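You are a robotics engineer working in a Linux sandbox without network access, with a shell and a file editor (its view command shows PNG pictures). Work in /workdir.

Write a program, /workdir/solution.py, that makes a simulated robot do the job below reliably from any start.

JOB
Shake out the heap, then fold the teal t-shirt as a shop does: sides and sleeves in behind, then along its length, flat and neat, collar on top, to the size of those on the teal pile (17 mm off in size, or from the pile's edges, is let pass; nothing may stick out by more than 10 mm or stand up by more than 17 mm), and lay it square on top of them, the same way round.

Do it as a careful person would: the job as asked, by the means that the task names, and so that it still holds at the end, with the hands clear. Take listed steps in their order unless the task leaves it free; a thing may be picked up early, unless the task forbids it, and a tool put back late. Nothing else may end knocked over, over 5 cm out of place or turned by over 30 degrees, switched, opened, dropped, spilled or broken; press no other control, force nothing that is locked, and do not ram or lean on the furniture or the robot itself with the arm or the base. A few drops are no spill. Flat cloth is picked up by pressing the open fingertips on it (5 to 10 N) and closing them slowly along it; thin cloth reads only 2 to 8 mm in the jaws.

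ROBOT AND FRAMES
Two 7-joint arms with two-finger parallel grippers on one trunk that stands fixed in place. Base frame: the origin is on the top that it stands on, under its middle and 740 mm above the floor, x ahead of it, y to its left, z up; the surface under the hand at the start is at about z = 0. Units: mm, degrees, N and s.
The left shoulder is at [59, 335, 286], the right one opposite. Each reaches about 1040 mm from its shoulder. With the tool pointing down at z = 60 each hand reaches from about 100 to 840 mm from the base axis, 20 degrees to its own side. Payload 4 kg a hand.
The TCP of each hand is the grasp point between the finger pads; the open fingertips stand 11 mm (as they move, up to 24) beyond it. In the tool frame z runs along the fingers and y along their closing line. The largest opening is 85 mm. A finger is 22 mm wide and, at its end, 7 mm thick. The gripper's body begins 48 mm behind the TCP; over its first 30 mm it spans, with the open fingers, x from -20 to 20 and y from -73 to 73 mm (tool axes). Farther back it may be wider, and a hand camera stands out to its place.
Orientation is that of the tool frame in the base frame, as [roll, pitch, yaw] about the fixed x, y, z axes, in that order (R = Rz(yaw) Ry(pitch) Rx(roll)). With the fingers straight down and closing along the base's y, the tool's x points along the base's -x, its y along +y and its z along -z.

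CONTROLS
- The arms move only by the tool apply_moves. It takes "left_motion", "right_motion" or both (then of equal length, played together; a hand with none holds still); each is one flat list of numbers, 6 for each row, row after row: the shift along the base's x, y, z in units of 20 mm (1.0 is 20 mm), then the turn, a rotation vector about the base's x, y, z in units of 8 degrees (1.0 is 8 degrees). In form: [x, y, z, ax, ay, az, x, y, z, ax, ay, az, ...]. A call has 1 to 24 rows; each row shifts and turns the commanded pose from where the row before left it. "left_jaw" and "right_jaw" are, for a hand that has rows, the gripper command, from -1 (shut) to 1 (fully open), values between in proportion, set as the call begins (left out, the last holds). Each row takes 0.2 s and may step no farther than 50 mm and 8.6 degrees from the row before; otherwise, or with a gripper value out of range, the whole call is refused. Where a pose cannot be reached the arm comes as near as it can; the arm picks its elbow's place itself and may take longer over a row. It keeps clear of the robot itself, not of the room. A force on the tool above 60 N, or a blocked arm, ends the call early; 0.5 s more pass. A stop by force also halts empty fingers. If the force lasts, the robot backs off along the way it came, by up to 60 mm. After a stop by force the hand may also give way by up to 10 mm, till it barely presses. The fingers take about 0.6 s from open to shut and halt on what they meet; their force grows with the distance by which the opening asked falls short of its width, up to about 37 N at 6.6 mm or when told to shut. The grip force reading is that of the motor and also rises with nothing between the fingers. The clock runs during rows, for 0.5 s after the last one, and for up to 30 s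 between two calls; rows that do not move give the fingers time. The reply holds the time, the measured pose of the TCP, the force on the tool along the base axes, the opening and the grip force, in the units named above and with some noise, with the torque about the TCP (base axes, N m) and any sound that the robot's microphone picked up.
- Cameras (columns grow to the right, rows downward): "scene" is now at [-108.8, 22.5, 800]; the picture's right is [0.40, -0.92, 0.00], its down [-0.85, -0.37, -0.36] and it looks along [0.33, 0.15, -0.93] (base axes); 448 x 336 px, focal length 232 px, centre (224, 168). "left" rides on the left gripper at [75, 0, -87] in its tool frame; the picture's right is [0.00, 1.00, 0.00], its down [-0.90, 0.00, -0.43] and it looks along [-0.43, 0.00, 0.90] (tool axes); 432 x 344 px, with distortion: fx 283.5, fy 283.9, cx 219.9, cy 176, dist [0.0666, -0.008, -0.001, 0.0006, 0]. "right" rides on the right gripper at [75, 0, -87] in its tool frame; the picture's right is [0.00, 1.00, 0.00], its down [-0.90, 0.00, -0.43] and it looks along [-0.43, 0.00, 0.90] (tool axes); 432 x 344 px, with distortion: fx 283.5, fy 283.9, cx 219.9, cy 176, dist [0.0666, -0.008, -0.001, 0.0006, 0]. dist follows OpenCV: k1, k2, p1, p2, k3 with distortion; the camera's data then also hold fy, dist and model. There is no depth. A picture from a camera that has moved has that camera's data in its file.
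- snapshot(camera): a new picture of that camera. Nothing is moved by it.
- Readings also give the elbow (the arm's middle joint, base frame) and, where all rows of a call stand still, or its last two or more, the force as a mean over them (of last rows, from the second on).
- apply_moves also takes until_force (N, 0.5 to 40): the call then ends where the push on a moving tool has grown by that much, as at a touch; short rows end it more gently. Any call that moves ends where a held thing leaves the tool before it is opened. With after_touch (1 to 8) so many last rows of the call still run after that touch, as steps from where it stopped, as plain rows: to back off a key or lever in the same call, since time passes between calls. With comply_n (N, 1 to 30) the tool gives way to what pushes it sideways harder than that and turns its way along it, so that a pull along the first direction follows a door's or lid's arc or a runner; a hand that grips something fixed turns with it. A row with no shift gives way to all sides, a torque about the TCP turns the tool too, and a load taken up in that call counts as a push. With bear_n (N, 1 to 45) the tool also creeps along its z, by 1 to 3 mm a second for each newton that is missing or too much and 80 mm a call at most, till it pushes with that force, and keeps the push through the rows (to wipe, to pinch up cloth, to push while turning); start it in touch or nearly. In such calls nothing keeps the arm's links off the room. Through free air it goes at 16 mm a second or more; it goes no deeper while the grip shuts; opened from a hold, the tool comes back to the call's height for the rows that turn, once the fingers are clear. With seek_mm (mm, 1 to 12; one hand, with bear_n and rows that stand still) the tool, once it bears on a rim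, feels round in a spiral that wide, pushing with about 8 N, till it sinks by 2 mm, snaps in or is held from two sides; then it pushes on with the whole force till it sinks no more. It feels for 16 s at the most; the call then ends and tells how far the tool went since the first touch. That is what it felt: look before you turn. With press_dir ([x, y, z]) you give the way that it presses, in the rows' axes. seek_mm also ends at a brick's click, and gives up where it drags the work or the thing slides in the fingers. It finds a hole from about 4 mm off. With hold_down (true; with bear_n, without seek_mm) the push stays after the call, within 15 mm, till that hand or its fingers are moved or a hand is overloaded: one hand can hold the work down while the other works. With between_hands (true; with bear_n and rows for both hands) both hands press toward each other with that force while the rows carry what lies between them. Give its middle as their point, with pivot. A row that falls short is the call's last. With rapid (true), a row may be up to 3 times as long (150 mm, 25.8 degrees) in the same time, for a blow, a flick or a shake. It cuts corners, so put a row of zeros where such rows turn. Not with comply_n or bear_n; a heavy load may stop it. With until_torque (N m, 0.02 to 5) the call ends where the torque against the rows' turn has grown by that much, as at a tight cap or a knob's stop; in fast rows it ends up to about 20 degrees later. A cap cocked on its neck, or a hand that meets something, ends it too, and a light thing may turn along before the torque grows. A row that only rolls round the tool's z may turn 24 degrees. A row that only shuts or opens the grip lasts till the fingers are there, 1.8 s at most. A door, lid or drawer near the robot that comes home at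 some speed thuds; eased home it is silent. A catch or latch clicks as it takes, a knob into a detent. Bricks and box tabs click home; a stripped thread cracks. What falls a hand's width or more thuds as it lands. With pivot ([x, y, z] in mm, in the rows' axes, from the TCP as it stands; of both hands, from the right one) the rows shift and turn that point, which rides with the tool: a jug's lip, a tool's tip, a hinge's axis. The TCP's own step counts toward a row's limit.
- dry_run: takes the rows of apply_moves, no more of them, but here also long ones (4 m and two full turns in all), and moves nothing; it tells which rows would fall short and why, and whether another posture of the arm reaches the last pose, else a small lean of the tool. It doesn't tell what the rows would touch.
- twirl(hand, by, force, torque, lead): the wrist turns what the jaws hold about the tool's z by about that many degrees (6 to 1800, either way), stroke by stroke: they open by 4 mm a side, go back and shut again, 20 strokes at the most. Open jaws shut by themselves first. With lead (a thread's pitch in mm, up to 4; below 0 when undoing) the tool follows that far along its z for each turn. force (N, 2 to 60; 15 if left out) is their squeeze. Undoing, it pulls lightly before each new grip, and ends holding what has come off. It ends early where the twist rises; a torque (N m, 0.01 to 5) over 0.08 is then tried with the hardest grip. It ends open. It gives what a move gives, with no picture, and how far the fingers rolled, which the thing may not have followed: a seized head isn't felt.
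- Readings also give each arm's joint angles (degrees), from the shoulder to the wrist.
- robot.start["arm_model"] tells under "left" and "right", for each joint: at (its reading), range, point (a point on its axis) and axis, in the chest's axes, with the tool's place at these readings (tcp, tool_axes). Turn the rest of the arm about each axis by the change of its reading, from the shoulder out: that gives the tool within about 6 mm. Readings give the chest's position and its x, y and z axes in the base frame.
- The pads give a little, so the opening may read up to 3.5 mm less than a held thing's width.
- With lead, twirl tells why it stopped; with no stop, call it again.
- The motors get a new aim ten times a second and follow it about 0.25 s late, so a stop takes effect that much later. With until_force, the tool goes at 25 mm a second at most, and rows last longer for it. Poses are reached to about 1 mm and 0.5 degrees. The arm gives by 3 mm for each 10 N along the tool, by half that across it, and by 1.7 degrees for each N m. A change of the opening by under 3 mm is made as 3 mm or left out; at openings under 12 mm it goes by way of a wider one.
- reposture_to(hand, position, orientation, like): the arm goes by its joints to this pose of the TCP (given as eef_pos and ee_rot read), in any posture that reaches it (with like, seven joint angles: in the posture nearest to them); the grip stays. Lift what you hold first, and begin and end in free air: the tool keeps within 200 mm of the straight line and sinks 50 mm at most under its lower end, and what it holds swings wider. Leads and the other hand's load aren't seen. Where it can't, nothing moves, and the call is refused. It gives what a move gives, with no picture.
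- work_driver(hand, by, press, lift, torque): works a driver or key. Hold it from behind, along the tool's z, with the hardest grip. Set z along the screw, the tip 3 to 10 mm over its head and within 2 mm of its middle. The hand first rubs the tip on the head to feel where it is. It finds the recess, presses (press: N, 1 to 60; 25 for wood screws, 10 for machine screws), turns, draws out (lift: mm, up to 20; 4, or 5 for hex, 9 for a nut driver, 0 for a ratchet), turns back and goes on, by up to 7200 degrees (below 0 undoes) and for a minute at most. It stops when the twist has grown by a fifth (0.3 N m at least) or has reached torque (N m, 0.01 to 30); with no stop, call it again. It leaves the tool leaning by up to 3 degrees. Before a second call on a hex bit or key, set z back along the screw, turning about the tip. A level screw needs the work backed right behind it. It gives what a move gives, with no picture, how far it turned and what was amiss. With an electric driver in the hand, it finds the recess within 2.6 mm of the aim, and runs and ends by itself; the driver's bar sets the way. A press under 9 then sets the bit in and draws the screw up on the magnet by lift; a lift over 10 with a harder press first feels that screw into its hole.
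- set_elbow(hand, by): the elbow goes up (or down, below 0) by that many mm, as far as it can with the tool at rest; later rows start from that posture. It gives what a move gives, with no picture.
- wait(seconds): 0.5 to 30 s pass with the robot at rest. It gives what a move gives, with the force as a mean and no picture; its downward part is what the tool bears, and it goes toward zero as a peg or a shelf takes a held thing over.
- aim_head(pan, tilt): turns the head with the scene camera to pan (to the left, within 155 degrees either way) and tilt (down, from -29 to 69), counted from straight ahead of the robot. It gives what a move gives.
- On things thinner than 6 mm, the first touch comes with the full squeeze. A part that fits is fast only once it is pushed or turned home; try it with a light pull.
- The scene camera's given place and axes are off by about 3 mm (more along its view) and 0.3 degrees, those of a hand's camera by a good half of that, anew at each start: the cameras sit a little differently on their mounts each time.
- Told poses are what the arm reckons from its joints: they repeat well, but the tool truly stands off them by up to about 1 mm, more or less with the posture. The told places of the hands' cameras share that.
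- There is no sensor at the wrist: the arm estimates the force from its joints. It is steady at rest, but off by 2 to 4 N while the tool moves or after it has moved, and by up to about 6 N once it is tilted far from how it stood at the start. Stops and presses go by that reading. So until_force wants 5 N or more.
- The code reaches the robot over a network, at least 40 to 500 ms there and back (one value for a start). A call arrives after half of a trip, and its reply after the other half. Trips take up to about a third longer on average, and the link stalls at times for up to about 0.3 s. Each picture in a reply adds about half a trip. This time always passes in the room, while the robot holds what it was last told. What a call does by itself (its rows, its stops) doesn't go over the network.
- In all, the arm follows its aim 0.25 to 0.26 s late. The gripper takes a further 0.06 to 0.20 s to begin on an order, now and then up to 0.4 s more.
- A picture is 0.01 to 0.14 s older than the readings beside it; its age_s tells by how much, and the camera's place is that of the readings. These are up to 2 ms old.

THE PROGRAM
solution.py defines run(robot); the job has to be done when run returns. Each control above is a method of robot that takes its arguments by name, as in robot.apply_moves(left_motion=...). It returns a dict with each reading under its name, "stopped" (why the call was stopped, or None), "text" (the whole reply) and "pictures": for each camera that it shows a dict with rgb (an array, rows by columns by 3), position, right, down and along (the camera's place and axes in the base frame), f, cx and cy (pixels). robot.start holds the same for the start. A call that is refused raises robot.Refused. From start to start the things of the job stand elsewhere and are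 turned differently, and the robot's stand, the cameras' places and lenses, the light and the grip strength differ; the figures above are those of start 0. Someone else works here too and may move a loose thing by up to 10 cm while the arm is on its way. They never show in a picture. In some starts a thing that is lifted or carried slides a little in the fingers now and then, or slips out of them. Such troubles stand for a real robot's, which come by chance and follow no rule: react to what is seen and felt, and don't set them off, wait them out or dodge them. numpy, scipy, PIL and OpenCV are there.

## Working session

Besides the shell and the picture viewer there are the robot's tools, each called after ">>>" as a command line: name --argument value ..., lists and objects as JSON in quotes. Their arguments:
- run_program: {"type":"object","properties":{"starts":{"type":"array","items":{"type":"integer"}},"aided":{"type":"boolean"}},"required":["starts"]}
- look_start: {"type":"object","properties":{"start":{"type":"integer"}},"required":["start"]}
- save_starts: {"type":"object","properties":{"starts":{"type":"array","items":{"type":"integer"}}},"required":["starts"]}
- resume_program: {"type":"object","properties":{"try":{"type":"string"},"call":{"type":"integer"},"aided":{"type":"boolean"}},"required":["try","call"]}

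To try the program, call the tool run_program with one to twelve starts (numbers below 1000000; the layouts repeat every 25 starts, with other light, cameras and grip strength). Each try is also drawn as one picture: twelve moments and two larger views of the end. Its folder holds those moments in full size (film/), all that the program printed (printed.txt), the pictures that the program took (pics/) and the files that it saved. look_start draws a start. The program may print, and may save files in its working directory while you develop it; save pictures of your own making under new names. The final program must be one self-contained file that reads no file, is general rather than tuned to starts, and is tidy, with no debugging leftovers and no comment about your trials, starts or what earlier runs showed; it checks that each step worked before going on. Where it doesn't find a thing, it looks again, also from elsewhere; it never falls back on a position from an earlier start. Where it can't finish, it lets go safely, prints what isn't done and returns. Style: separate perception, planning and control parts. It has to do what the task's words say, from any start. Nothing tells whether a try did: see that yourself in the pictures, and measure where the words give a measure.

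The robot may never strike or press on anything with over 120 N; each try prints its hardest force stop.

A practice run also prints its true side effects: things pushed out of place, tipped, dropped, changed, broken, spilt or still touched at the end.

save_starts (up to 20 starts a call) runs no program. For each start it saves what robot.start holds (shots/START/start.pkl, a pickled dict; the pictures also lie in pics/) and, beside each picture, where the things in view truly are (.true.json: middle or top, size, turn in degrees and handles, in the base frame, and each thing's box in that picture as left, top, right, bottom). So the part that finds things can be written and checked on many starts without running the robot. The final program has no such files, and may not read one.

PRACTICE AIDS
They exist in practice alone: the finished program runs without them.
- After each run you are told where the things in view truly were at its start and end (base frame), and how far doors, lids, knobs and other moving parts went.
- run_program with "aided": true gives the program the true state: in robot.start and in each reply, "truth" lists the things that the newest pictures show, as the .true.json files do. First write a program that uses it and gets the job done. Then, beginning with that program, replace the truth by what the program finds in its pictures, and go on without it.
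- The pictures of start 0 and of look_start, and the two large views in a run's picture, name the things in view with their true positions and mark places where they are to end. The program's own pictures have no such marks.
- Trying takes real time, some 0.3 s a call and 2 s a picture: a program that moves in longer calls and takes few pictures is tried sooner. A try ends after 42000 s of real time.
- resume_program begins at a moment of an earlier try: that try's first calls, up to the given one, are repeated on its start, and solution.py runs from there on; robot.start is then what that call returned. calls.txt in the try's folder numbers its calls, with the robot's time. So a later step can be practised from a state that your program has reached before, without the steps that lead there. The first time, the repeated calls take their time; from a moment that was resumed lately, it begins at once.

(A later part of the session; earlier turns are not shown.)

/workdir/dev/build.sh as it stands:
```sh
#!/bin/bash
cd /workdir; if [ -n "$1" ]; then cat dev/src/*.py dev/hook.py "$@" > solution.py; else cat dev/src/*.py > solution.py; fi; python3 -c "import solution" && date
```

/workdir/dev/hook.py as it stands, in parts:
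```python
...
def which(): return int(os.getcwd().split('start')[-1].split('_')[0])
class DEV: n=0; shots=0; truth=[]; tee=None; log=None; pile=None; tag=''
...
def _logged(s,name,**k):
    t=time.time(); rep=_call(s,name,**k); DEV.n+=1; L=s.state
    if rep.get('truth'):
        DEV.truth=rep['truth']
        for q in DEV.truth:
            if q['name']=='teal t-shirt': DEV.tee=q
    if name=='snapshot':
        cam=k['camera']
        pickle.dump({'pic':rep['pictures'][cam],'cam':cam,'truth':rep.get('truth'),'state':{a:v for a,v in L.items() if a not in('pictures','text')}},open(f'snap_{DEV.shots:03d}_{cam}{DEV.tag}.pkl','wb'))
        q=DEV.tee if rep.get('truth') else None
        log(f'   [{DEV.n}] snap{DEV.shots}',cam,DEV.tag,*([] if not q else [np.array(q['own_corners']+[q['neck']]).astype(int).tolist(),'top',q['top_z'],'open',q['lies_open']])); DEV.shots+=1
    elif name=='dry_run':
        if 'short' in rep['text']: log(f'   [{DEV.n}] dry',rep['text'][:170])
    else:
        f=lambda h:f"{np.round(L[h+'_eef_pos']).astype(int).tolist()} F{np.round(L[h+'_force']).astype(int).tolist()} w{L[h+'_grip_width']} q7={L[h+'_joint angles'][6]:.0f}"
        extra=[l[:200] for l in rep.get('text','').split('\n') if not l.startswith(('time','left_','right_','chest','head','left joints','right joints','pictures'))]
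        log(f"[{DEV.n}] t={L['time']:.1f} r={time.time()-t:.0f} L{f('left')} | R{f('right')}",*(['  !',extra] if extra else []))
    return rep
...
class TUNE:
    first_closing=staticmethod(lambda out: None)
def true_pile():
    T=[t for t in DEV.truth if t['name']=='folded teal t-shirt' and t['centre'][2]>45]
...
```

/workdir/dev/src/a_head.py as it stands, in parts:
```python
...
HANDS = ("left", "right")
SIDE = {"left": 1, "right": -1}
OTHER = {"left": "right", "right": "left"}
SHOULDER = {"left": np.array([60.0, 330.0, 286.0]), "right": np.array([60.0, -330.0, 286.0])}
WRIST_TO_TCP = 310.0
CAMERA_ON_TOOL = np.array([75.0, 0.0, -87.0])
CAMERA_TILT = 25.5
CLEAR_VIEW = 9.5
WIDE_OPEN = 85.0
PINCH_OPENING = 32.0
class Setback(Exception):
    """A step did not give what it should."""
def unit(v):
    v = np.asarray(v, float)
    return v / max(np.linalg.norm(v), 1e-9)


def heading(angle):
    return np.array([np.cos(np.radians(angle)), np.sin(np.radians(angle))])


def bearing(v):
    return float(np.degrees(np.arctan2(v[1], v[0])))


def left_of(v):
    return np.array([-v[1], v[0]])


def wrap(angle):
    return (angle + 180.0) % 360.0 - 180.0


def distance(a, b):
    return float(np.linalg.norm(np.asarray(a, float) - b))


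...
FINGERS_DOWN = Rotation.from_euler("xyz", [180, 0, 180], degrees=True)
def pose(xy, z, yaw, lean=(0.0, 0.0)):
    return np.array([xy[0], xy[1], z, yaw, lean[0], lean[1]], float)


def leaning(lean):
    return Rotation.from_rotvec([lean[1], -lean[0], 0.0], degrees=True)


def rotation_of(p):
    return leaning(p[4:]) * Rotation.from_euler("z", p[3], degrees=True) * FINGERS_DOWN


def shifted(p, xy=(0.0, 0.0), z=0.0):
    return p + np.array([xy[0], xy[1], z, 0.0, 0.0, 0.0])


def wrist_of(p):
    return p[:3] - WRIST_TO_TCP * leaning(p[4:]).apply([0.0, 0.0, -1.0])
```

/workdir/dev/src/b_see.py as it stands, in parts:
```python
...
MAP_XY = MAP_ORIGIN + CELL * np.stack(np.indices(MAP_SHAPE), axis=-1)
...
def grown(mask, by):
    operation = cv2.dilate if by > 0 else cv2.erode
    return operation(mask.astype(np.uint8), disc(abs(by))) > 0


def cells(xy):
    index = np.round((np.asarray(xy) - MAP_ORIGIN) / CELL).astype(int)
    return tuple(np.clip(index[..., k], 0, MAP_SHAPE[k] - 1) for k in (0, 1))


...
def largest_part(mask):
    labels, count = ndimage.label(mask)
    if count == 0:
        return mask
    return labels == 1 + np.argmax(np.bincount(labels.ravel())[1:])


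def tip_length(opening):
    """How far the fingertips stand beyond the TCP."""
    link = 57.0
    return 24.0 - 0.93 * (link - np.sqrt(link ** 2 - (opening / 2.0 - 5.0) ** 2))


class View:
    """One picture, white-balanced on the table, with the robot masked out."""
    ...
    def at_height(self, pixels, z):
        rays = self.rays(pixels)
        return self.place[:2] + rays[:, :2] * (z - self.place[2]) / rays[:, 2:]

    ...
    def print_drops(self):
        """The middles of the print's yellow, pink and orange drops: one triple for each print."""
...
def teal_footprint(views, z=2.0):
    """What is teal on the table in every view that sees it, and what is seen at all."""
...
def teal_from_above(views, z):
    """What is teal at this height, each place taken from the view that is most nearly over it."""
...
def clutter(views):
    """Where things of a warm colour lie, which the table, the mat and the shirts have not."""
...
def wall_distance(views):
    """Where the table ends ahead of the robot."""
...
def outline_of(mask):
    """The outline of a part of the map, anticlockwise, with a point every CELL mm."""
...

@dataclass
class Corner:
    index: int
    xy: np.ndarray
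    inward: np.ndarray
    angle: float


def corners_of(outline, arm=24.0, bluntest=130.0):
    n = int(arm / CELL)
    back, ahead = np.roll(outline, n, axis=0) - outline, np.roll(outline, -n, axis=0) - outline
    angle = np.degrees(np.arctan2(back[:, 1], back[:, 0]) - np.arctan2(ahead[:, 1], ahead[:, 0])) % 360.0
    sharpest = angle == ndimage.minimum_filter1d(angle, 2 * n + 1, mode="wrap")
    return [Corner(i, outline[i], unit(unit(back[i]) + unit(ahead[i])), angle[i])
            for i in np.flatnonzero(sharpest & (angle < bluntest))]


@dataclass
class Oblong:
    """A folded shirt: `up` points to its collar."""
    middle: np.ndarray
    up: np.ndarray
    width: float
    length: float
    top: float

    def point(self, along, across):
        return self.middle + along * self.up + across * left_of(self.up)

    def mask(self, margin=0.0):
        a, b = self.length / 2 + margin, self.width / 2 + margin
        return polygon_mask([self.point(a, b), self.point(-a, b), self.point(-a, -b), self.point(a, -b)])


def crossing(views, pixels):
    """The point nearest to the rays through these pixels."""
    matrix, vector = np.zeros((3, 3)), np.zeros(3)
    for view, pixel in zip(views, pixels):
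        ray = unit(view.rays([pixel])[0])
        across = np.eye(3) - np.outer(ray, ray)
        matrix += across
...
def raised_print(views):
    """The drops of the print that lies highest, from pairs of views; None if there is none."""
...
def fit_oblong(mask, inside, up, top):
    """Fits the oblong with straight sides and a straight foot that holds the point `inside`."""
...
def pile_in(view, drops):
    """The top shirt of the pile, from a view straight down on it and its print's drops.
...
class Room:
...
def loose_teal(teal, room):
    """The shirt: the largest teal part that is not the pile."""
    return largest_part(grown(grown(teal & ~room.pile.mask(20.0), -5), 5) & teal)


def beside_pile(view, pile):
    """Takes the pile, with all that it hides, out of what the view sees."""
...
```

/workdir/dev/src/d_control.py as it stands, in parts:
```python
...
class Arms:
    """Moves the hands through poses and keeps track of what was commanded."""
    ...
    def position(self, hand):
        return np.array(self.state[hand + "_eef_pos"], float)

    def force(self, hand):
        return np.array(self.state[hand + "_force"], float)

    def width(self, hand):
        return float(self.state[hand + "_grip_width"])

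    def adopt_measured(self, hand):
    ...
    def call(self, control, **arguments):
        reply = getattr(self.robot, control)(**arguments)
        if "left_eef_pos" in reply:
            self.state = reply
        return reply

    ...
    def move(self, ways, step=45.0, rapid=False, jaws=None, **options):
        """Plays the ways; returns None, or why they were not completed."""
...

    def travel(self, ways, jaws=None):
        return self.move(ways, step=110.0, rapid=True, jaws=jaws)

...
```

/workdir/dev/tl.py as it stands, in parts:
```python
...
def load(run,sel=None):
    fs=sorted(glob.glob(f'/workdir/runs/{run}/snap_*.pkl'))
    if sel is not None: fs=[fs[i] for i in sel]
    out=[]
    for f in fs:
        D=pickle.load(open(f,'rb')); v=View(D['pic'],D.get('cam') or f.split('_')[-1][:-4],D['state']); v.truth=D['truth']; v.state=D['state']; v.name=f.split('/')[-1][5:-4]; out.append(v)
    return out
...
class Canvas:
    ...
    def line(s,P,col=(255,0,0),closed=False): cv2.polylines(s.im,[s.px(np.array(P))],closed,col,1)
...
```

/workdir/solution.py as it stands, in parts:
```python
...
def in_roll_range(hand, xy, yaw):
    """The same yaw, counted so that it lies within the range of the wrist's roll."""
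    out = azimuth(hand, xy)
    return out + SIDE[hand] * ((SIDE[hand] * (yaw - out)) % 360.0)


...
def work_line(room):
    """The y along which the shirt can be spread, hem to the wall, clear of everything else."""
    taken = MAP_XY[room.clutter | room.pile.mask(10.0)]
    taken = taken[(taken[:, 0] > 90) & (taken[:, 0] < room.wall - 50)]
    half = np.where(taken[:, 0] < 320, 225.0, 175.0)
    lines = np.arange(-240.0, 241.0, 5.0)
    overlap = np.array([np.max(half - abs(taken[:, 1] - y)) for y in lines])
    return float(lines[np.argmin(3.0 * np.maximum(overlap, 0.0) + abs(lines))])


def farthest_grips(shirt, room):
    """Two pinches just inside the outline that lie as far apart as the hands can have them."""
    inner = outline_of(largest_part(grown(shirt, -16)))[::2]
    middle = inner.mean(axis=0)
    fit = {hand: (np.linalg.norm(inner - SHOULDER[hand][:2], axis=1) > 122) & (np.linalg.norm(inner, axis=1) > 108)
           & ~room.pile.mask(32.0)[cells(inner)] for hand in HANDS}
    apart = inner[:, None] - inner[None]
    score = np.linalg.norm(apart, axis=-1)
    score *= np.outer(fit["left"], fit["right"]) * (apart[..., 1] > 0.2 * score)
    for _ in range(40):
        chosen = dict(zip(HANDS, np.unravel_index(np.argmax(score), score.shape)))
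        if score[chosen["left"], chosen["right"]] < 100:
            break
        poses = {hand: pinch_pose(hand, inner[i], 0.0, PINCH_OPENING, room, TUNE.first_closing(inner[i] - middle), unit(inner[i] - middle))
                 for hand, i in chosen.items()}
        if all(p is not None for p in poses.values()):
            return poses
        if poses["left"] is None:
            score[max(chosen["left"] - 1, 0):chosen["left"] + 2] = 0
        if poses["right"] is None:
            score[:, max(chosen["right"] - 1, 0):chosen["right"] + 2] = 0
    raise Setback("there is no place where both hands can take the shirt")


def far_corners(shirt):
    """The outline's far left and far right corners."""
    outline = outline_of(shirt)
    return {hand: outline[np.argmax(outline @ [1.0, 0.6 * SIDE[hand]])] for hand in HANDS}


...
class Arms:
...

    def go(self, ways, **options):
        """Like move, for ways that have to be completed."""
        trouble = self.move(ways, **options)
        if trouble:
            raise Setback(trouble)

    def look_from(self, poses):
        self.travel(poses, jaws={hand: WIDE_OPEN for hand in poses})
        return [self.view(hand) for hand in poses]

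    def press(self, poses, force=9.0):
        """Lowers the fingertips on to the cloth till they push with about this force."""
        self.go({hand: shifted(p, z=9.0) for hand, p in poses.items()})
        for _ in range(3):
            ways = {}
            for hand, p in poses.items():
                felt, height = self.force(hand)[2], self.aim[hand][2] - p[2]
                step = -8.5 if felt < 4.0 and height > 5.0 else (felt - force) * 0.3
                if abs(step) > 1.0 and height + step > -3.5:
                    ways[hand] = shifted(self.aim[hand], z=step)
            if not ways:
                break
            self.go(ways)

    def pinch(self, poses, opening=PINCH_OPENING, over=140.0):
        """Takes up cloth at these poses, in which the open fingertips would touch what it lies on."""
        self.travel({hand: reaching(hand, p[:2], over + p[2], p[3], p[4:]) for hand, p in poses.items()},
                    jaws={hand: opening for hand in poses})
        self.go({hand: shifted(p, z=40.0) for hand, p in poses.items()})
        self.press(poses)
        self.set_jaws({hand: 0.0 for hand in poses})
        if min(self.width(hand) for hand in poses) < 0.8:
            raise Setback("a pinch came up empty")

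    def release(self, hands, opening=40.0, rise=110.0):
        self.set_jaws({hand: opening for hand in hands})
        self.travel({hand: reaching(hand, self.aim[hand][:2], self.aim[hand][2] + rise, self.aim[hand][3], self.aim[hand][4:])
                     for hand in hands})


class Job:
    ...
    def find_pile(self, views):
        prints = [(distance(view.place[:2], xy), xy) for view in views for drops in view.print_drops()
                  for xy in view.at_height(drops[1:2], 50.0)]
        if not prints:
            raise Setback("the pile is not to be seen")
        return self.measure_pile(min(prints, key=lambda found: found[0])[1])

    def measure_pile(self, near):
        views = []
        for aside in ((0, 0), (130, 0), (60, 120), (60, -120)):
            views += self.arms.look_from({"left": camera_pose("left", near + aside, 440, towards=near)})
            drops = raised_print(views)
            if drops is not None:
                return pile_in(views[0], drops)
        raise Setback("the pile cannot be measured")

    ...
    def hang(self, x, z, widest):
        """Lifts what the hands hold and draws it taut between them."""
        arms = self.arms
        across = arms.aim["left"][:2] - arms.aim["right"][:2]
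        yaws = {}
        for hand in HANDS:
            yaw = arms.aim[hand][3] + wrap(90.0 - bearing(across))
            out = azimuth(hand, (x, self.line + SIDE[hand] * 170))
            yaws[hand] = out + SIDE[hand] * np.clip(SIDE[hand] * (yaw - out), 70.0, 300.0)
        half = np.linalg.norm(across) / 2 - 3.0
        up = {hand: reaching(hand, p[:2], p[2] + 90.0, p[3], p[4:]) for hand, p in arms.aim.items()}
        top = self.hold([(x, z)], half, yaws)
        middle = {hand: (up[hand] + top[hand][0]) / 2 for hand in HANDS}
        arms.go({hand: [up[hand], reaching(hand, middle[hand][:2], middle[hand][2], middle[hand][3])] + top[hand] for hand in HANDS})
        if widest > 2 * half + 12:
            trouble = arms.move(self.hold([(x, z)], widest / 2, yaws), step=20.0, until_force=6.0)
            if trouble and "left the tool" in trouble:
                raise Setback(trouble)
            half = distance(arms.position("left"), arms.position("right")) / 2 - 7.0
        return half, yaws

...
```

```bash
cd /workdir; python3 - <<'E'
p='dev/src/a_head.py'; s=open(p).read()
i=s.index('def leaning(lean)')
s=s[:i]+'''def leaning(lean):
    lean = np.asarray(lean, float)
    return Rotation.from_rotvec(np.stack([lean[..., 1], -lean[..., 0], 0 * lean[..., 0]], axis=-1), degrees=True)


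def rotation_of(p):
    return leaning(p[..., 4:]) * Rotation.from_rotvec(p[..., 3:4] * [0.0, 0.0, 1.0], degrees=True) * FINGERS_DOWN


def shifted(p, xy=(0.0, 0.0), z=0.0):
    return p + np.array([xy[0], xy[1], z, 0.0, 0.0, 0.0])


def wrist_of(p):
    return p[..., :3] - WRIST_TO_TCP * leaning(p[..., 4:]).apply([0.0, 0.0, -1.0])
'''
open(p,'w').write(s)
p='dev/src/b_see.py'; s=open(p).read()
s+='''

@dataclass
class Spread:
    """A shirt that lies flat: s counts from the hem to the collar, t to the left of its middle line."""
    hem: np.ndarray
    up: np.ndarray
    length: float
    half: float
    outline: np.ndarray

    def point(self, s, t):
        return self.hem + s * self.up + t * left_of(self.up)

    def local(self, xy):
        return (xy - self.hem) @ np.c_[self.up, left_of(self.up)]

    def edge(self, side, first, last):
        """The points (s, t) of the outline's left (1) or right (-1) side, every 5 mm."""
        points = self.local(self.outline)
        stations = np.arange(first, last, 5.0)
        near = abs(points[:, 0] - stations[:, None]) < 2.5
        return np.c_[stations, side * np.where(near, side * points[:, 1], -np.inf).max(axis=1)]


def spread_in(shirt, up):
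    """Fits the middle line to the straight sides next to the hem; `up` is the rough way to the collar."""
    outline = outline_of(shirt)
    flat = Spread(outline.mean(axis=0), np.asarray(up, float), 0.0, 0.0, outline)
    for _ in range(3):
        s, t = flat.local(outline).T
        hem = np.median(s[(abs(t) < 60) & (s < s.min() + 60)])
        left, right = flat.edge(1, hem + 40, hem + 220), flat.edge(-1, hem + 40, hem + 220)
        if not np.isfinite([left, right]).all():
            raise Setback("the shirt does not lie spread")
        middle = (left[:, 1] + right[:, 1]) / 2
        slope = np.median(middle[18:] - middle[:-18]) / 90.0
        origin = flat.point(hem, np.median(middle - slope * (left[:, 0] - hem)))
        flat = Spread(origin, unit(flat.up + slope * left_of(flat.up)), s.max() - hem,
                      float(np.median(left[:, 1] - right[:, 1])) / 2, outline)
    return flat
'''
open(p,'w').write(s)
E
cat > dev/src/c_plan.py <<'E'


# --------------------------------------------------------------------------
# Planning
# --------------------------------------------------------------------------

UPPER_ARM, FOREARM = 420.8, 314.4
LEANS = np.array([v for v in itertools.product(np.arange(-48.0, 49.0, 3.0), repeat=2) if np.hypot(*v) <= 48])
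POSTS = [(np.zeros(2), 50.0), (SHOULDER["left"][:2], 48.0), (SHOULDER["right"][:2], 48.0)]
BALL_RADII = np.array([11, 11, 20, 20, 30, 46, 48, 50, 54, 58, 54, 54, 58, 62, 60, 60], float)
HAND_BALLS = 10


def azimuth(hand, xy):
    way = np.asarray(xy)[..., :2] - SHOULDER[hand][:2]
    return np.degrees(np.arctan2(way[..., 1], way[..., 0]))


def in_roll_range(hand, xy, yaw):
    """The same yaw, counted so that it lies within the range of the wrist's roll."""
    out = azimuth(hand, xy)
    return out + SIDE[hand] * ((SIDE[hand] * (yaw - out)) % 360.0)


def roll_room(hand, poses):
    """How far the yaw is from the ends of the wrist's roll."""
    return 180.0 - abs(SIDE[hand] * (poses[..., 3] - azimuth(hand, wrist_of(poses))) - 180.0)


def elbow_for(hand, wrist):
    """The elbow's highest place."""
    span = wrist - SHOULDER[hand]
    far = np.linalg.norm(span, axis=-1, keepdims=True)
    out = span / far
    along = (UPPER_ARM ** 2 - FOREARM ** 2 + far ** 2) / (2 * far)
    up = ([0.0, 0.0, 1.0] - out * out[..., 2:]) / np.sqrt(np.maximum(1 - out[..., 2:] ** 2, 1e-6))
    return SHOULDER[hand] + along * out + np.sqrt(np.maximum(UPPER_ARM ** 2 - along ** 2, 100.0)) * up


def upright_joints(hand, p):
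    """The joint angles for a pose, with the elbow at its highest."""
    mirror = np.diag([1.0, SIDE[hand], 1.0])
    wrist = wrist_of(p)
    elbow = elbow_for(hand, wrist)
    turn = SIDE[hand] * azimuth(hand, wrist)
    out = np.r_[heading(azimuth(hand, wrist)), 0.0]
    upper, fore = [np.degrees(np.arctan2(link @ out, link[2])) for link in (elbow - SHOULDER[hand], wrist - elbow)]
    forearm = Rotation.from_euler("ZY", [turn, fore], degrees=True)
    twist, bend, roll = (forearm.inv() * Rotation.from_matrix(mirror @ rotation_of(p).as_matrix() @ mirror)).as_euler("ZYZ", degrees=True)
    return np.array([-turn, upper, 0.0, fore - upper, twist, bend, wrap(roll + 180.0)])


def balls_of(hand, poses, opening):
    """The middles of the balls that stand for hand and arm in each of the poses."""
    tip, knuckle = opening / 2.0, opening / 2.0 + 22.0
    on_tool = np.array([[0, tip, 12], [0, -tip, 12], [0, knuckle, -45], [0, -knuckle, -45], [78, 0, -98],
                        [0, 0, -100], [0, 0, -150], [0, 0, -200], [0, 0, -255], [0, 0, -WRIST_TO_TCP]])
    on_hand = poses[:, None, :3] + np.einsum("nij,kj->nki", rotation_of(poses).as_matrix(), on_tool)
    wrist = on_hand[:, -1]
    elbow = elbow_for(hand, wrist)
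    on_arm = [wrist + share * (elbow - wrist) for share in (0.25, 0.5, 0.75, 1.0)]
    on_arm += [elbow + share * (SHOULDER[hand] - elbow) for share in (0.25, 0.5)]
    return np.concatenate([on_hand, np.stack(on_arm, axis=1)], axis=1)


def strain(hand, poses, balls, room):
    """For each pose: by how much it is out of easy reach, or too near the wall, the posts or the pile."""
    wrist, elbow = balls[:, HAND_BALLS - 1], balls[:, HAND_BALLS + 3]
    span = wrist - SHOULDER[hand]
    far = np.linalg.norm(span, axis=1)
    bend = np.degrees(np.arccos(np.clip(((wrist - elbow) * (poses[:, :3] - wrist)).sum(axis=1) / FOREARM / WRIST_TO_TCP, -1, 1)))
    faults = [266.0 - far, far - 714.0, bend - 108.0, 150.0 - np.hypot(span[:, 0], span[:, 1]), -60.0 - span[:, 0],
              16.0 - roll_room(hand, poses)]
    centres, radii = balls[:, :HAND_BALLS], BALL_RADII[:HAND_BALLS]
    gaps = [np.linalg.norm(centres[..., :2] - middle, axis=-1) - radius for middle, radius in POSTS]
    if room:
        pile = room.pile
        local = abs((centres[..., :2] - pile.middle) @ np.c_[pile.up, left_of(pile.up)])
        beyond = np.dstack([local - [pile.length / 2 + 8, pile.width / 2 + 10], centres[..., 2] - pile.top + 12])
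        gaps += [room.wall - 6.0 - centres[..., 0], np.linalg.norm(np.maximum(beyond, 0.0), axis=-1)]
    faults.append(3.0 - np.min(np.array(gaps) - radii, axis=(0, 2)))
    return np.maximum(faults, 0.0).sum(axis=0)


def choose(choices, opening, room):
    """Takes for each hand, out of (poses, costs), the cheapest that fit together; also gives their strain."""
    ranked = {}
    for hand, (poses, costs) in choices.items():
        balls = balls_of(hand, poses, opening)
        strains = strain(hand, poses, balls, room)
        order = np.argsort(costs + 100.0 * strains)[:240]
        ranked[hand] = (poses[order], costs[order], strains[order], balls[order].astype(np.float32))
    if len(ranked) == 1:
        return {hand: poses[0] for hand, (poses, *_) in ranked.items()}, ranked[hand][2][0]
    left, right = ranked["left"], ranked["right"]
    best = (np.inf, 0, 0, 0.0)
    for i, balls in enumerate(left[3]):
        if left[1][i] + 100.0 * left[2][i] + right[1].min() >= best[0]:
            break
        apart = np.linalg.norm(balls[:, None] - right[3][:, None], axis=-1) - BALL_RADII[:, None] - BALL_RADII
        strains = left[2][i] + right[2] + np.maximum(22.0 - apart.min(axis=(1, 2)), 0.0)
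        costs = left[1][i] + right[1] + 100.0 * strains
        best = min(best, (costs.min(), i, int(costs.argmin()), strains[costs.argmin()]))
    return {"left": left[0][best[1]], "right": right[0][best[2]]}, best[3]


def reaching(wanted, room, opening=0.0):
    """The poses at the wanted places, with as little change of lean and yaw as the arms need."""
    choices = {}
    for hand, p in wanted.items():
        poses = np.tile(p, (len(LEANS) + 1, 1))
        poses[1:, 4:] = LEANS
        out = azimuth(hand, wrist_of(poses))
        poses[:, 3] = out + SIDE[hand] * np.clip(SIDE[hand] * (p[3] - out), 24.0, 336.0)
        change = np.linalg.norm(poses[:, 4:] - p[4:], axis=1)
        choices[hand] = (poses, change + 0.02 * change ** 2 + 0.5 * abs(poses[:, 3] - p[3]))
    return choose(choices, opening, room)[0]


def ways_through(wanted, room, opening=0.0):
    """`reaching` for every step of the wanted ways."""
    steps = [reaching(dict(zip(wanted, poses)), room, opening) for poses in zip(*wanted.values())]
    return {hand: [step[hand] for step in steps] for hand in wanted}


def camera_poses(places, height, room, towards=None, yaws=None):
    """Poses with each hand's camera over its place and what it looks towards clear of the fingers."""
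    choices = {}
    for hand, xy in places.items():
        aside = np.zeros(2) if towards is None else np.degrees(np.arctan(np.subtract(towards, xy) / height))
        wanted = yaws[hand] if yaws else azimuth(hand, xy) + 180.0
        turns = np.arange(-180.0, 180.0, 10.0)
        poses = np.array([pose(xy, height, in_roll_range(hand, xy, wanted + turn),
                               heading(wanted + turn) * (CLEAR_VIEW - CAMERA_TILT) + aside) for turn in turns])
        poses[:, :3] -= rotation_of(poses).apply(CAMERA_ON_TOOL)
        choices[hand] = (poses, abs(turns) + 3.0 * np.maximum(50.0 - roll_room(hand, poses), 0.0))
    return reaching(choose(choices, WIDE_OPEN, room)[0], room, WIDE_OPEN)


def rest_pose(hand):
    return pose((340.0, SIDE[hand] * 520.0), 380.0, SIDE[hand] * 200.0)


@dataclass
class Pinch:
    """Where to pinch, along which line to close, and how much that line matters."""
    xy: np.ndarray
    closing: np.ndarray
    weight: float = 1.0
    z: float = 0.0
    yaw: float = None


def pinch_poses(pinches, opening, room):
    """The poses in which the open fingertips just touch down for these pinches, and their strain."""
    choices = {}
    for hand, pinch in pinches.items():
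        turn, tilt = [grid.ravel() for grid in np.meshgrid(np.arange(0.0, 360.0, 10.0), np.arange(-36.0, 37.0, 3.0))]
        yaw = in_roll_range(hand, pinch.xy, turn + bearing(pinch.closing) + 90.0)
        ahead, tip, angle = heading(yaw).T, tip_length(opening), np.radians(tilt)
        back = tip * np.sin(angle) - 11.0 * np.cos(angle) * np.tanh(tilt / 10.0)
        poses = np.c_[pinch.xy - back[:, None] * ahead, pinch.z + tip * np.cos(angle) + 11.0 * abs(np.sin(angle)),
                      yaw, tilt[:, None] * ahead]
        costs = abs(tilt) + 0.02 * tilt ** 2 + pinch.weight * abs(wrap(2 * turn)) / 2
        costs += 0.5 * np.maximum(45.0 - roll_room(hand, poses), 0.0)
        costs += 0.02 * abs(yaw - SIDE[hand] * 180.0) if pinch.yaw is None else 0.3 * abs(yaw - pinch.yaw)
        choices[hand] = (poses, costs)
    return choose(choices, opening, room)


def work_line(room):
    """The y along which the shirt can be spread, hem to the wall, clear of everything else."""
    taken = MAP_XY[room.clutter | room.pile.mask(10.0)]
    taken = taken[(taken[:, 0] > 90) & (taken[:, 0] < room.wall - 50)]
    half = np.where(taken[:, 0] < 320, 225.0, 180.0)
    lines = np.arange(-240.0, 241.0, 5.0)
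    overlap = np.array([np.max(half - abs(taken[:, 1] - y)) for y in lines])
    return float(lines[np.argmin(3.0 * np.maximum(overlap, 0.0) + abs(lines))])


def farthest_grips(shirt, room):
    """Two pinches just inside the outline that lie as far apart as the hands can have them."""
    inner = outline_of(largest_part(grown(shirt, -16)))[::3]
    middle = inner.mean(axis=0)
    free = (np.linalg.norm(inner, axis=1) > 108) & ~room.pile.mask(32.0)[cells(inner)]
    fit = {hand: free & (np.linalg.norm(inner - SHOULDER[hand][:2], axis=1) > 122) for hand in HANDS}
    apart = inner[:, None] - inner[None]
    score = np.linalg.norm(apart, axis=-1)
    score *= np.outer(fit["left"], fit["right"]) * (apart[..., 1] > 0.2 * score)
    while score.max() > 90:
        chosen = dict(zip(HANDS, np.unravel_index(np.argmax(score), score.shape)))
        pinches = {hand: Pinch(inner[i], inner[i] - middle, 0.15) for hand, i in chosen.items()}
        poses, strained = pinch_poses(pinches, PINCH_OPENING, room)
        if strained < 1.0:
            return poses
        near = {hand: np.linalg.norm(inner - inner[i], axis=1) < (10.0 if hand == "left" else 30.0) for hand, i in chosen.items()}
        score *= ~np.outer(near["left"], near["right"])
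    raise Setback("there is no place where both hands can take the shirt")


def far_corners(shirt):
    """The outline's far left and far right corners."""
    outline = outline_of(shirt)
    return {hand: outline[np.argmax(outline @ [1.0, 0.6 * SIDE[hand]])] for hand in HANDS}


def arch(start, end, height, lean, steps=6):
    """The wanted way that turns a flap over: from the pose `start` to the place `end`."""
    way = []
    for angle in np.linspace(0.0, np.pi, steps + 1)[1:]:
        share = (1 - np.cos(angle)) / 2
        place = start[:3] + share * (end - start[:3]) + [0.0, 0.0, height * np.sin(angle)]
        way.append(pose(place, place[2], start[3], (1 - share) * start[4:] + share * np.asarray(lean)))
    return way
E
python3 - <<'E'
p='/workdir/dev/src/d_control.py'; s=open(p).read()
i=s.index('    def travel(self')
s=s[:i]+'''    def go(self, ways, **options):
        """Like move, for ways that have to be completed."""
        trouble = self.move(ways, **options)
        if trouble:
            raise Setback(trouble)

    def straighten(self, hand):
        """Brings the elbow back to its highest place if it has wandered; for free air only."""
        p = self.aim[hand]
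        joints = upright_joints(hand, p)
        if abs(joints - self.state[hand + "_joint angles"])[:3].max() > 14.0:
            try:
                self.call("reposture_to", hand=hand, position=p[:3].tolist(), like=joints.tolist(),
                          orientation=rotation_of(p).as_euler("xyz", degrees=True).tolist())
            except self.robot.Refused:
                return
            self.adopt_measured(hand)

    def travel(self, poses, opening=None):
        """Takes empty hands through free air; if they are held up, by way of their resting places."""
        jaws = None if opening is None else {hand: opening for hand in poses}
        if self.move(poses, step=110.0, rapid=True, jaws=jaws):
            for hand in HANDS:
                self.rest(hand)
            for hand, p in poses.items():
                self.move({hand: shifted(p, z=max(250.0 - p[2], 0.0))}, step=110.0, rapid=True)
                self.straighten(hand)
                self.go({hand: p})

    def rest(self, hand):
        here = self.aim[hand]
        self.move({hand: [shifted(here, z=max(220.0 - here[2], 0.0)), rest_pose(hand)]}, step=110.0, rapid=True)
        self.straighten(hand)

    def set_jaws(self, hands, opening, rise=0.6, rows=4):
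        self.go({hand: [shifted(self.aim[hand], z=rise * (i + 1) / rows) for i in range(rows)] for hand in hands},
                jaws={hand: opening for hand in hands})

    def view(self, camera):
        picture = self.call("snapshot", camera=camera)["pictures"][camera]
        return View(picture, camera, self.state)

    def look_from(self, poses):
        self.travel(poses, WIDE_OPEN)
        views = [self.view(hand) for hand in poses]
        for hand in poses:
            self.straighten(hand)
        return views

    def press(self, poses, force=9.0):
        """Lowers the fingertips on to the cloth till they push with about this force."""
        self.go({hand: [shifted(p, z=40.0), shifted(p, z=9.0)] for hand, p in poses.items()})
        for _ in range(3):
            ways = {}
            for hand, p in poses.items():
                felt, height = self.force(hand)[2], self.aim[hand][2] - p[2]
                step = -8.5 if felt < 4.0 and height > 5.0 else (felt - force) * 0.3
                if abs(step) > 1.0 and height + step > -3.5:
                    ways[hand] = shifted(self.aim[hand], z=step)
            if not ways:
                break
            self.go(ways)
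'''
open(p,'w').write(s)
E
cat > dev/src/e_job.py <<'E'


class Job:
    def __init__(self, robot):
        self.arms = Arms(robot)
        self.room = None
        self.line = 0.0

    # Looking

    def look(self, places, height, **options):
        return self.arms.look_from(camera_poses(places, height, self.room, **options))

    def survey(self):
        views = []
        for hand in HANDS:
            self.arms.straighten(hand)
        for left, right in (((380, 250), (380, -280)), ((300, 560), (330, 20))):
            views += self.look({"left": left, "right": right}, 560)
        pile = self.find_pile(views)
        self.room = Room(wall_distance(views) or 640.0, clutter(views), pile)
        self.line = work_line(self.room)
        return views

    def find_pile(self, views):
        more = [(170, 640), (200, 150), (450, 650), (450, -200)]
        while True:
            prints = [(distance(view.place[:2], xy), xy) for view in views for drops in view.print_drops()
                      for xy in view.at_height(drops[1:2], 50.0)]
            if prints:
                return self.measure_pile(min(prints, key=lambda found: found[0])[1])
            if not more:
                raise Setback("the pile is not to be seen")
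            place = more.pop(0)
            hand = "left" if place[1] > 200 else "right"
            self.arms.rest(OTHER[hand])
            views = self.look({hand: place}, 520)

    def measure_pile(self, near, hand="left"):
        views = []
        self.arms.rest(OTHER[hand])
        for aside in ((0, 0), (130, 0), (60, 120), (60, -120)):
            views += self.look({hand: near + aside}, 440, towards=near)
            drops = raised_print(views)
            if drops is not None:
                return pile_in(views[0], drops)
        raise Setback("the pile cannot be measured")

    def find_heap(self, views):
        room = self.room
        teal, _ = teal_footprint([beside_pile(view, room.pile) for view in views])
        middle = MAP_XY[loose_teal(teal, room)].mean(axis=0)
        hand = "right" if middle[0] < 330 or middle[1] < 0 else "left"
        self.arms.rest(OTHER[hand])
        views = []
        for aside in ((100, -70), (110, 90), (-30, 80), (-30, -100)):
            views += self.look({hand: middle + aside}, 440, towards=middle)
        teal, _ = teal_footprint([beside_pile(view, room.pile) for view in views])
        return loose_teal(teal, room)

    def look_at_work(self, x=360.0, z=4.0):
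        views = self.look({hand: (x, self.line + SIDE[hand] * 110) for hand in HANDS}, 500,
                          yaws={hand: SIDE[hand] * 90.0 for hand in HANDS})
        teal, _ = teal_from_above([beside_pile(view, self.room.pile) for view in views], z)
        return loose_teal(teal, self.room), views

    # Taking and letting go

    def pinch(self, poses, opening=PINCH_OPENING, over=90.0):
        """Takes up cloth at these poses, in which the open fingertips would touch what it lies on."""
        arms = self.arms
        arms.travel(reaching({hand: shifted(p, z=over + 110.0) for hand, p in poses.items()}, self.room, opening), opening)
        for hand in poses:
            arms.straighten(hand)
        arms.travel(reaching({hand: shifted(p, z=over) for hand, p in poses.items()}, self.room, opening))
        arms.press(poses)
        arms.set_jaws(poses, 0.0)
        if min(arms.width(hand) for hand in poses) < 0.8:
            raise Setback("a pinch came up empty")

    def carry(self, wanted, **options):
        self.arms.go(ways_through(wanted, self.room), **options)

    def release(self, hands, opening=36.0):
        self.arms.set_jaws(hands, opening, rows=2)
        self.arms.move(ways_through({hand: [shifted(self.arms.aim[hand], z=z) for z in (45.0, 150.0)] for hand in hands},
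                                    self.room, opening), step=110.0, rapid=True)

    # Shaking out

    def level(self, points, half, yaws):
        """Wanted ways for both hands, either side of the work line, through these (x, z)."""
        return {hand: [pose((x, self.line + SIDE[hand] * half), z, yaws[hand]) for x, z in points] for hand in HANDS}

    def hang(self, x, z, widest):
        """Lifts what the hands hold and draws it taut between them."""
        arms = self.arms
        across = arms.aim["left"][:2] - arms.aim["right"][:2]
        yaws = {hand: arms.aim[hand][3] + wrap(90.0 - bearing(across)) for hand in HANDS}
        half = np.linalg.norm(across) / 2 - 3.0
        top = self.level([(x, z)], half, yaws)
        up = {hand: shifted(p, z=90.0) for hand, p in arms.aim.items()}
        self.carry({hand: [up[hand], (up[hand] + top[hand][0]) / 2] + top[hand] for hand in HANDS})
        if widest > 2 * half + 12:
            trouble = arms.move(ways_through(self.level([(x, z)], widest / 2, yaws), self.room), step=20.0, until_force=6.0)
            if trouble and "left the tool" in trouble:
                raise Setback(trouble)
            half = distance(arms.position("left"), arms.position("right")) / 2 - 6.0
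        return half, yaws

    def shake(self, x, z, half, yaws):
        top = ways_through(self.level([(x, z + 50.0)], half, yaws), self.room)
        self.arms.go({hand: [shifted(top[hand][0], z=dz) for dz in (0, -110, -110, 0, 0, -110, -110, -50)]
                      for hand in HANDS}, step=140.0, rapid=True)

    def open_heap(self, shirt):
        self.pinch(farthest_grips(shirt, self.room), over=140.0)
        half, yaws = self.hang(380, 440, 480)
        self.shake(380, 440, half, yaws)
        far = self.room.wall - 118.0
        self.carry(self.level([(far, 400), (far - 10, 330), (far - 140, 220), (far - 270, 100)], half - 15, yaws), step=40)
        self.release(HANDS)

    def spread_by_hem(self, corners):
        across = unit(corners["left"] - corners["right"])
        out = -left_of(across)
        pinches = {hand: Pinch(corners[hand] - 22 * out - 16 * SIDE[hand] * across, out, yaw=SIDE[hand] * TUNE.hem_yaw) for hand in HANDS}
        self.pinch(pinch_poses(pinches, PINCH_OPENING, self.room)[0])
        half, yaws = self.hang(330, 530, 330)
        self.shake(330, 530, half, yaws)
        far = self.room.wall - 92.0
        self.carry(self.level([(200, 520), (135, 480), (140, 430), (250, 330), (400, 180), (far - 30, 50), (far, 29)], half, yaws), step=40)
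        self.release(HANDS)

    # Folding

    def turn_over(self, pinches, ends, heights, lean, opening=PINCH_OPENING):
        poses, strained = pinch_poses(pinches, opening, self.room)
        log('turn', strained, *poses.values())
        self.pinch(poses, opening)
        self.carry({hand: arch(self.arms.aim[hand], ends[hand], heights[hand], lean) for hand in poses}, step=35)
        self.release(poses)

    def fold_side(self, flat, hand):
        side = int(np.sign(left_of(flat.up)[1])) * SIDE[hand]
        outward = side * left_of(flat.up)
        sleeve = flat.edge(side, flat.length - 150, flat.length - 50)
        widest = sleeve[side * sleeve[:, 1] > (side * sleeve[:, 1]).max() - 8].mean(axis=0)
        spots = {hand: widest - [0, side * 20], OTHER[hand]: np.array([35.0, side * (flat.half - 18)])}
        half = self.room.pile.width / 2 + 1
        ends = {h: np.r_[flat.point(s, side * (2 * half + TUNE.side_slack) - t), 36.0] for h, (s, t) in spots.items()}
        self.turn_over({h: Pinch(flat.point(*spot), outward) for h, spot in spots.items()}, ends,
                       {h: 0.8 * (abs(t) - half) for h, (s, t) in spots.items()}, outward * TUNE.side_lean)

    def fold_length(self, flat):
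        fold = flat.length - self.room.pile.length - 2
        first = flat.length - 52 if TUNE.collar_over else 22.0
        last = 2 * fold - first + (TUNE.length_slack if TUNE.collar_over else -TUNE.length_slack)
        spots = {hand: np.sign(left_of(flat.up)[1]) * SIDE[hand] * (flat.half - 26) for hand in HANDS}
        self.turn_over({hand: Pinch(flat.point(first, t), flat.up, yaw=SIDE[hand] * 270.0) for hand, t in spots.items()},
                       {hand: np.r_[flat.point(last, t), 44.0] for hand, t in spots.items()},
                       {hand: 0.8 * abs(first - fold) for hand in HANDS}, (0.0, 0.0), 36.0)

    def lay_on_pile(self, foot, up):
        """`foot` is the middle of the fold, and `up` points from there to the collar."""
        pile, arms = self.room.pile, self.arms
        inset, opening = TUNE.inset, TUNE.grip_opening
        flip = not TUNE.collar_over
        end = pile.point(-pile.length / 2 + inset + (TUNE.flip_shift if flip else 0.0), 0.0)
        turn = wrap(bearing(pile.up) - bearing(-up if flip else up))
        plans = []
        for hand in HANDS:
            for yaw in (90.0, 270.0):
                poses, strained = pinch_poses({hand: Pinch(foot + inset * up, up, 3.0, yaw=SIDE[hand] * yaw)}, opening, self.room)
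                wanted = pose(end, pile.top + 38.0, poses[hand][3] + turn)
                last = reaching({hand: wanted}, self.room, 40.0)[hand]
                plans.append((100 * strained + np.linalg.norm(last[4:]) + abs(last[3] - wanted[3]) * 2 + np.linalg.norm(poses[hand][4:])
                              - 0.02 * roll_room(hand, last), hand, poses[hand], wanted, last))
        cost, hand, grip, wanted, last = min(plans, key=lambda plan: plan[0])
        log('transfer', hand, cost, grip, last)
        arms.rest(OTHER[hand])
        self.pinch({hand: grip}, opening)
        hang = pile.length - inset
        here = arms.aim[hand]
        start = shifted(wanted, pile.up * (hang + 10.0), hang + 25.0)
        self.carry({hand: [shifted(here, 0.3 * hang * up, 0.6 * hang), shifted(here, 0.8 * hang * up, hang + 30.0),
                           shifted(here, 0.8 * hang * up, hang + 100.0), start]}, step=40)
        DEV.tag = '_carry'; arms.view('scene')
        self.carry({hand: [shifted(wanted, pile.up * a * hang, b * hang) for a, b in ((1.0, 0.9), (0.75, 0.65), (0.4, 0.3), (0.1, 0.06), (0, 0))]}, step=25)
        self.release([hand], opening)
E
python3 - <<'E'
p='/workdir/dev/hook.py'; s=open(p).read()
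s=s.replace("    first_closing=staticmethod(lambda out: None)\n","    hem_yaw=270.; side_slack=8.; side_lean=0.; collar_over=False; length_slack=14.; inset=25.; grip_opening=40.; flip_shift=0.\n")
s=s.replace("q7={L[h+'_joint angles'][6]:.0f}","q{[int(L[h+'_joint angles'][i]) for i in (0,2,6)]}")
open(p,'w').write(s)
E
cat > dev/e8.py <<'E'
import traceback
def run(robot):
    try: main(robot)
    except Exception: log(traceback.format_exc()); print('failed',traceback.format_exc()[-100:])
def main(robot):
    st=which(); k=[0,1,2,3,4,5,6,7,10,12,13,14].index(st)
    job=Job(robot); arms=job.arms
    TUNE.collar_over=k%2==1; TUNE.side_lean=[0,30][(k//2)%2]
    TUNE.inset,TUNE.grip_opening=[(28,44),(18,60),(35,60)][k//4]
    log('tune',TUNE.collar_over,TUNE.side_lean,TUNE.inset,TUNE.grip_opening)
    arms.call('aim_head',pan=0,tilt=69)
    views=job.survey(); room=job.room; p=room.pile
    log('pile',p.middle,bearing(p.up),p.width,p.length,p.top,'wall',room.wall,'line',job.line)
    DEV.tag='_heap'
    job.open_heap(job.find_heap(views))
    DEV.tag='_lay1'
    shirt,views=job.look_at_work()
    c=far_corners(shirt); log('hem',c['left'],c['right'],distance(c['left'],c['right']))
    job.spread_by_hem(c)
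    def look(tag,z):
        DEV.tag=tag; shirt,views=job.look_at_work(z=z); f=spread_in(shirt,(-1,0)); log('flat',f.hem,bearing(f.up),f.length,f.half); return f
    flat=look('_lay2',3)
    job.fold_side(flat,'left')
    DEV.tag='_side1'; job.look_at_work()
    job.fold_side(flat,'right')
    strip=look('_side2',8)
    job.fold_length(strip)
    DEV.tag='_fold'; shirt,views=job.look_at_work(z=12)
    up=-strip.up if TUNE.collar_over else strip.up
    o=fit_oblong(shirt,MAP_XY[shirt].mean(axis=0),up,20); log('folded',o.middle,bearing(o.up),o.width,o.length)
    job.lay_on_pile(o.point(-o.length/2,0),o.up)
    DEV.tag='_end'; arms.rest('right')
    for aside in ((0,0),(170,-120)): job.look({'left':p.middle+aside},400,towards=p.middle)
    print('done')
E
dev/build.sh dev/e8.py
cat > /tmp/t.py <<'E'
exec(open('/workdir/dev/tl.py').read())
def log(*a): print(*a)
for s in (0,1,3,4,6,7,10,12,13,14):
    V=load(f'007_start{s}')
    T=[t for v in V for t in v.truth if t['name']=='folded teal t-shirt' and t['centre'][2]>45][0]
    up=heading(T['yaw']+90); pile=Oblong(np.array(T['centre'][:2]),up,180,220,54)
    room=Room(wall_distance(V[:6]),clutter(V[:6]),pile)
    teal,_=teal_footprint([beside_pile(v,pile) for v in V if v.camera!='scene'])
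    m=loose_teal(teal,room); t=time.time()
    g=farthest_grips(m,room); print(s,g['left'],g['right'],round(time.time()-t,1), [round(roll_room(h,g[h])) for h in HANDS])
st=V[0].state
class R: start=st
a=Arms(R); print(upright_joints('left',a.aim['left']),st['left_joint angles']);print(upright_joints('right',a.aim['right']),st['right_joint angles'])
V=load('008_start1',[13,14]); teal,_=teal_from_above(V,3); f=spread_in(largest_part(teal&(MAP_XY[...,1]<400)),(-1,0)); print(f.hem,f.up,f.length,f.half)
E
python3 /tmp/t.py
```

```text
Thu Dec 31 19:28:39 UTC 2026
0 [ 70.9 124.7  24.8 110.6  -4.2  11.2] [ 243.7   14.9   23.  -124.    -0.    -0. ] 0.0 [167, 174]
1 [171.5 265.5  25.5 167.6 -26.4   5.8] [ 258.1   87.6   23.  -155.4   -0.    -0. ] 0.0 [172, 140]
3 [176.3 390.1  25.5 213.4 -22.5 -14.9] [ 289.6  225.9   23.  -143.7   -0.    -0. ] 0.0 [177, 149]
4 [ 72.  205.5  25.5 101.   -5.1  26.5] [ 211.6   92.8   24.4 -166.4   -8.7   -2.1] 0.0 [177, 128]
6 [177.2 284.2  25.4 186.6 -29.8  -3.4] [ 319.6  155.8   23.  -129.9   -0.    -0. ] 0.0 [168, 168]
7 [137.4  33.7  23.  237.2  -0.   -0. ] [ 303.8  -73.3   23.  -122.6   -0.    -0. ] 0.0 [47, 169]
10 [152.6 115.3  24.4 234.6   5.2   7.3] [ 288.6  -33.    23.  -137.3   -0.    -0. ] 0.0 [50, 170]
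12 [ 97.1 158.4  25.3  92.1  -0.7  18. ] [ 192.2  -14.5   24.  -161.8   -5.7   -1.9] 0.0 [173, 135]
13 [213.  369.   25.4 195.6 -20.2  -5.6] [ 259.3  179.8   23.  -169.2   -0.    -0. ] 0.0 [179, 122]
14 [231.  338.1  25.3 190.2 -17.7  -3.2] [ 260.5  142.9   23.  -174.6   -0.    -0. ] 0.0 [175, 118]
[-29.3 -22.9   0.  102.6  -0.2  74.8   0.4] [45.1, -33.5, 27.3, 103.3, 33.4, 88.4, -43.8]
[57.1 -5.   0.  90.7  0.  68.9 -0.3] [65.6, -5.3, 7.7, 91.0, 1.0, 68.8, -1.0]
[576.8  74.8] [-1. -0.] 430.64412666370634 158.04246511419663
```

```bash
cd /workdir; sed -i 's/POSTS = \[(np.zeros(2), 50.0)/POSTS = [(np.zeros(2), 66.0)/' dev/src/c_plan.py; python3 /tmp/t.py | head -10 | cut -c1-100; dev/build.sh dev/e8.py
```

```text
0 [ 70.  123.5  25.1 130.6  -9.8  11.4] [ 242.1   13.8   23.5 -144.    -2.4   -1.8] 0.0 [153, 155]
1 [171.5 265.5  25.5 167.6 -26.4   5.8] [ 258.1   87.6   23.  -155.4   -0.    -0. ] 0.0 [172, 140]
3 [176.3 390.1  25.5 213.4 -22.5 -14.9] [ 289.6  225.9   23.  -143.7   -0.    -0. ] 0.0 [177, 149]
4 [ 67.1 195.3  25.5 108.4  -8.5  25.6] [ 211.5   93.5   24.8 -176.4  -12.    -0.8] 0.1 [172, 120]
6 [177.2 284.2  25.4 186.6 -29.8  -3.4] [ 319.6  155.8   23.  -129.9   -0.    -0. ] 0.0 [168, 168]
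7 [137.4  33.7  23.  237.2  -0.   -0. ] [ 303.8  -73.3   23.  -122.6   -0.    -0. ] 0.0 [47, 169]
10 [152.6 115.3  24.4 234.6   5.2   7.3] [ 288.6  -33.    23.  -137.3   -0.    -0. ] 0.0 [50, 170]
12 [ 96.6 158.4  25.3 102.1  -3.8  17.6] [ 191.3  -14.    24.4 -171.8   -8.9   -1.3] 0.0 [180, 127]
13 [213.  369.   25.4 195.6 -20.2  -5.6] [ 259.3  179.8   23.  -169.2   -0.    -0. ] 0.0 [179, 122]
14 [231.  338.1  25.3 190.2 -17.7  -3.2] [ 260.5  142.9   23.  -174.6   -0.    -0. ] 0.0 [175, 118]
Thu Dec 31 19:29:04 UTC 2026
```

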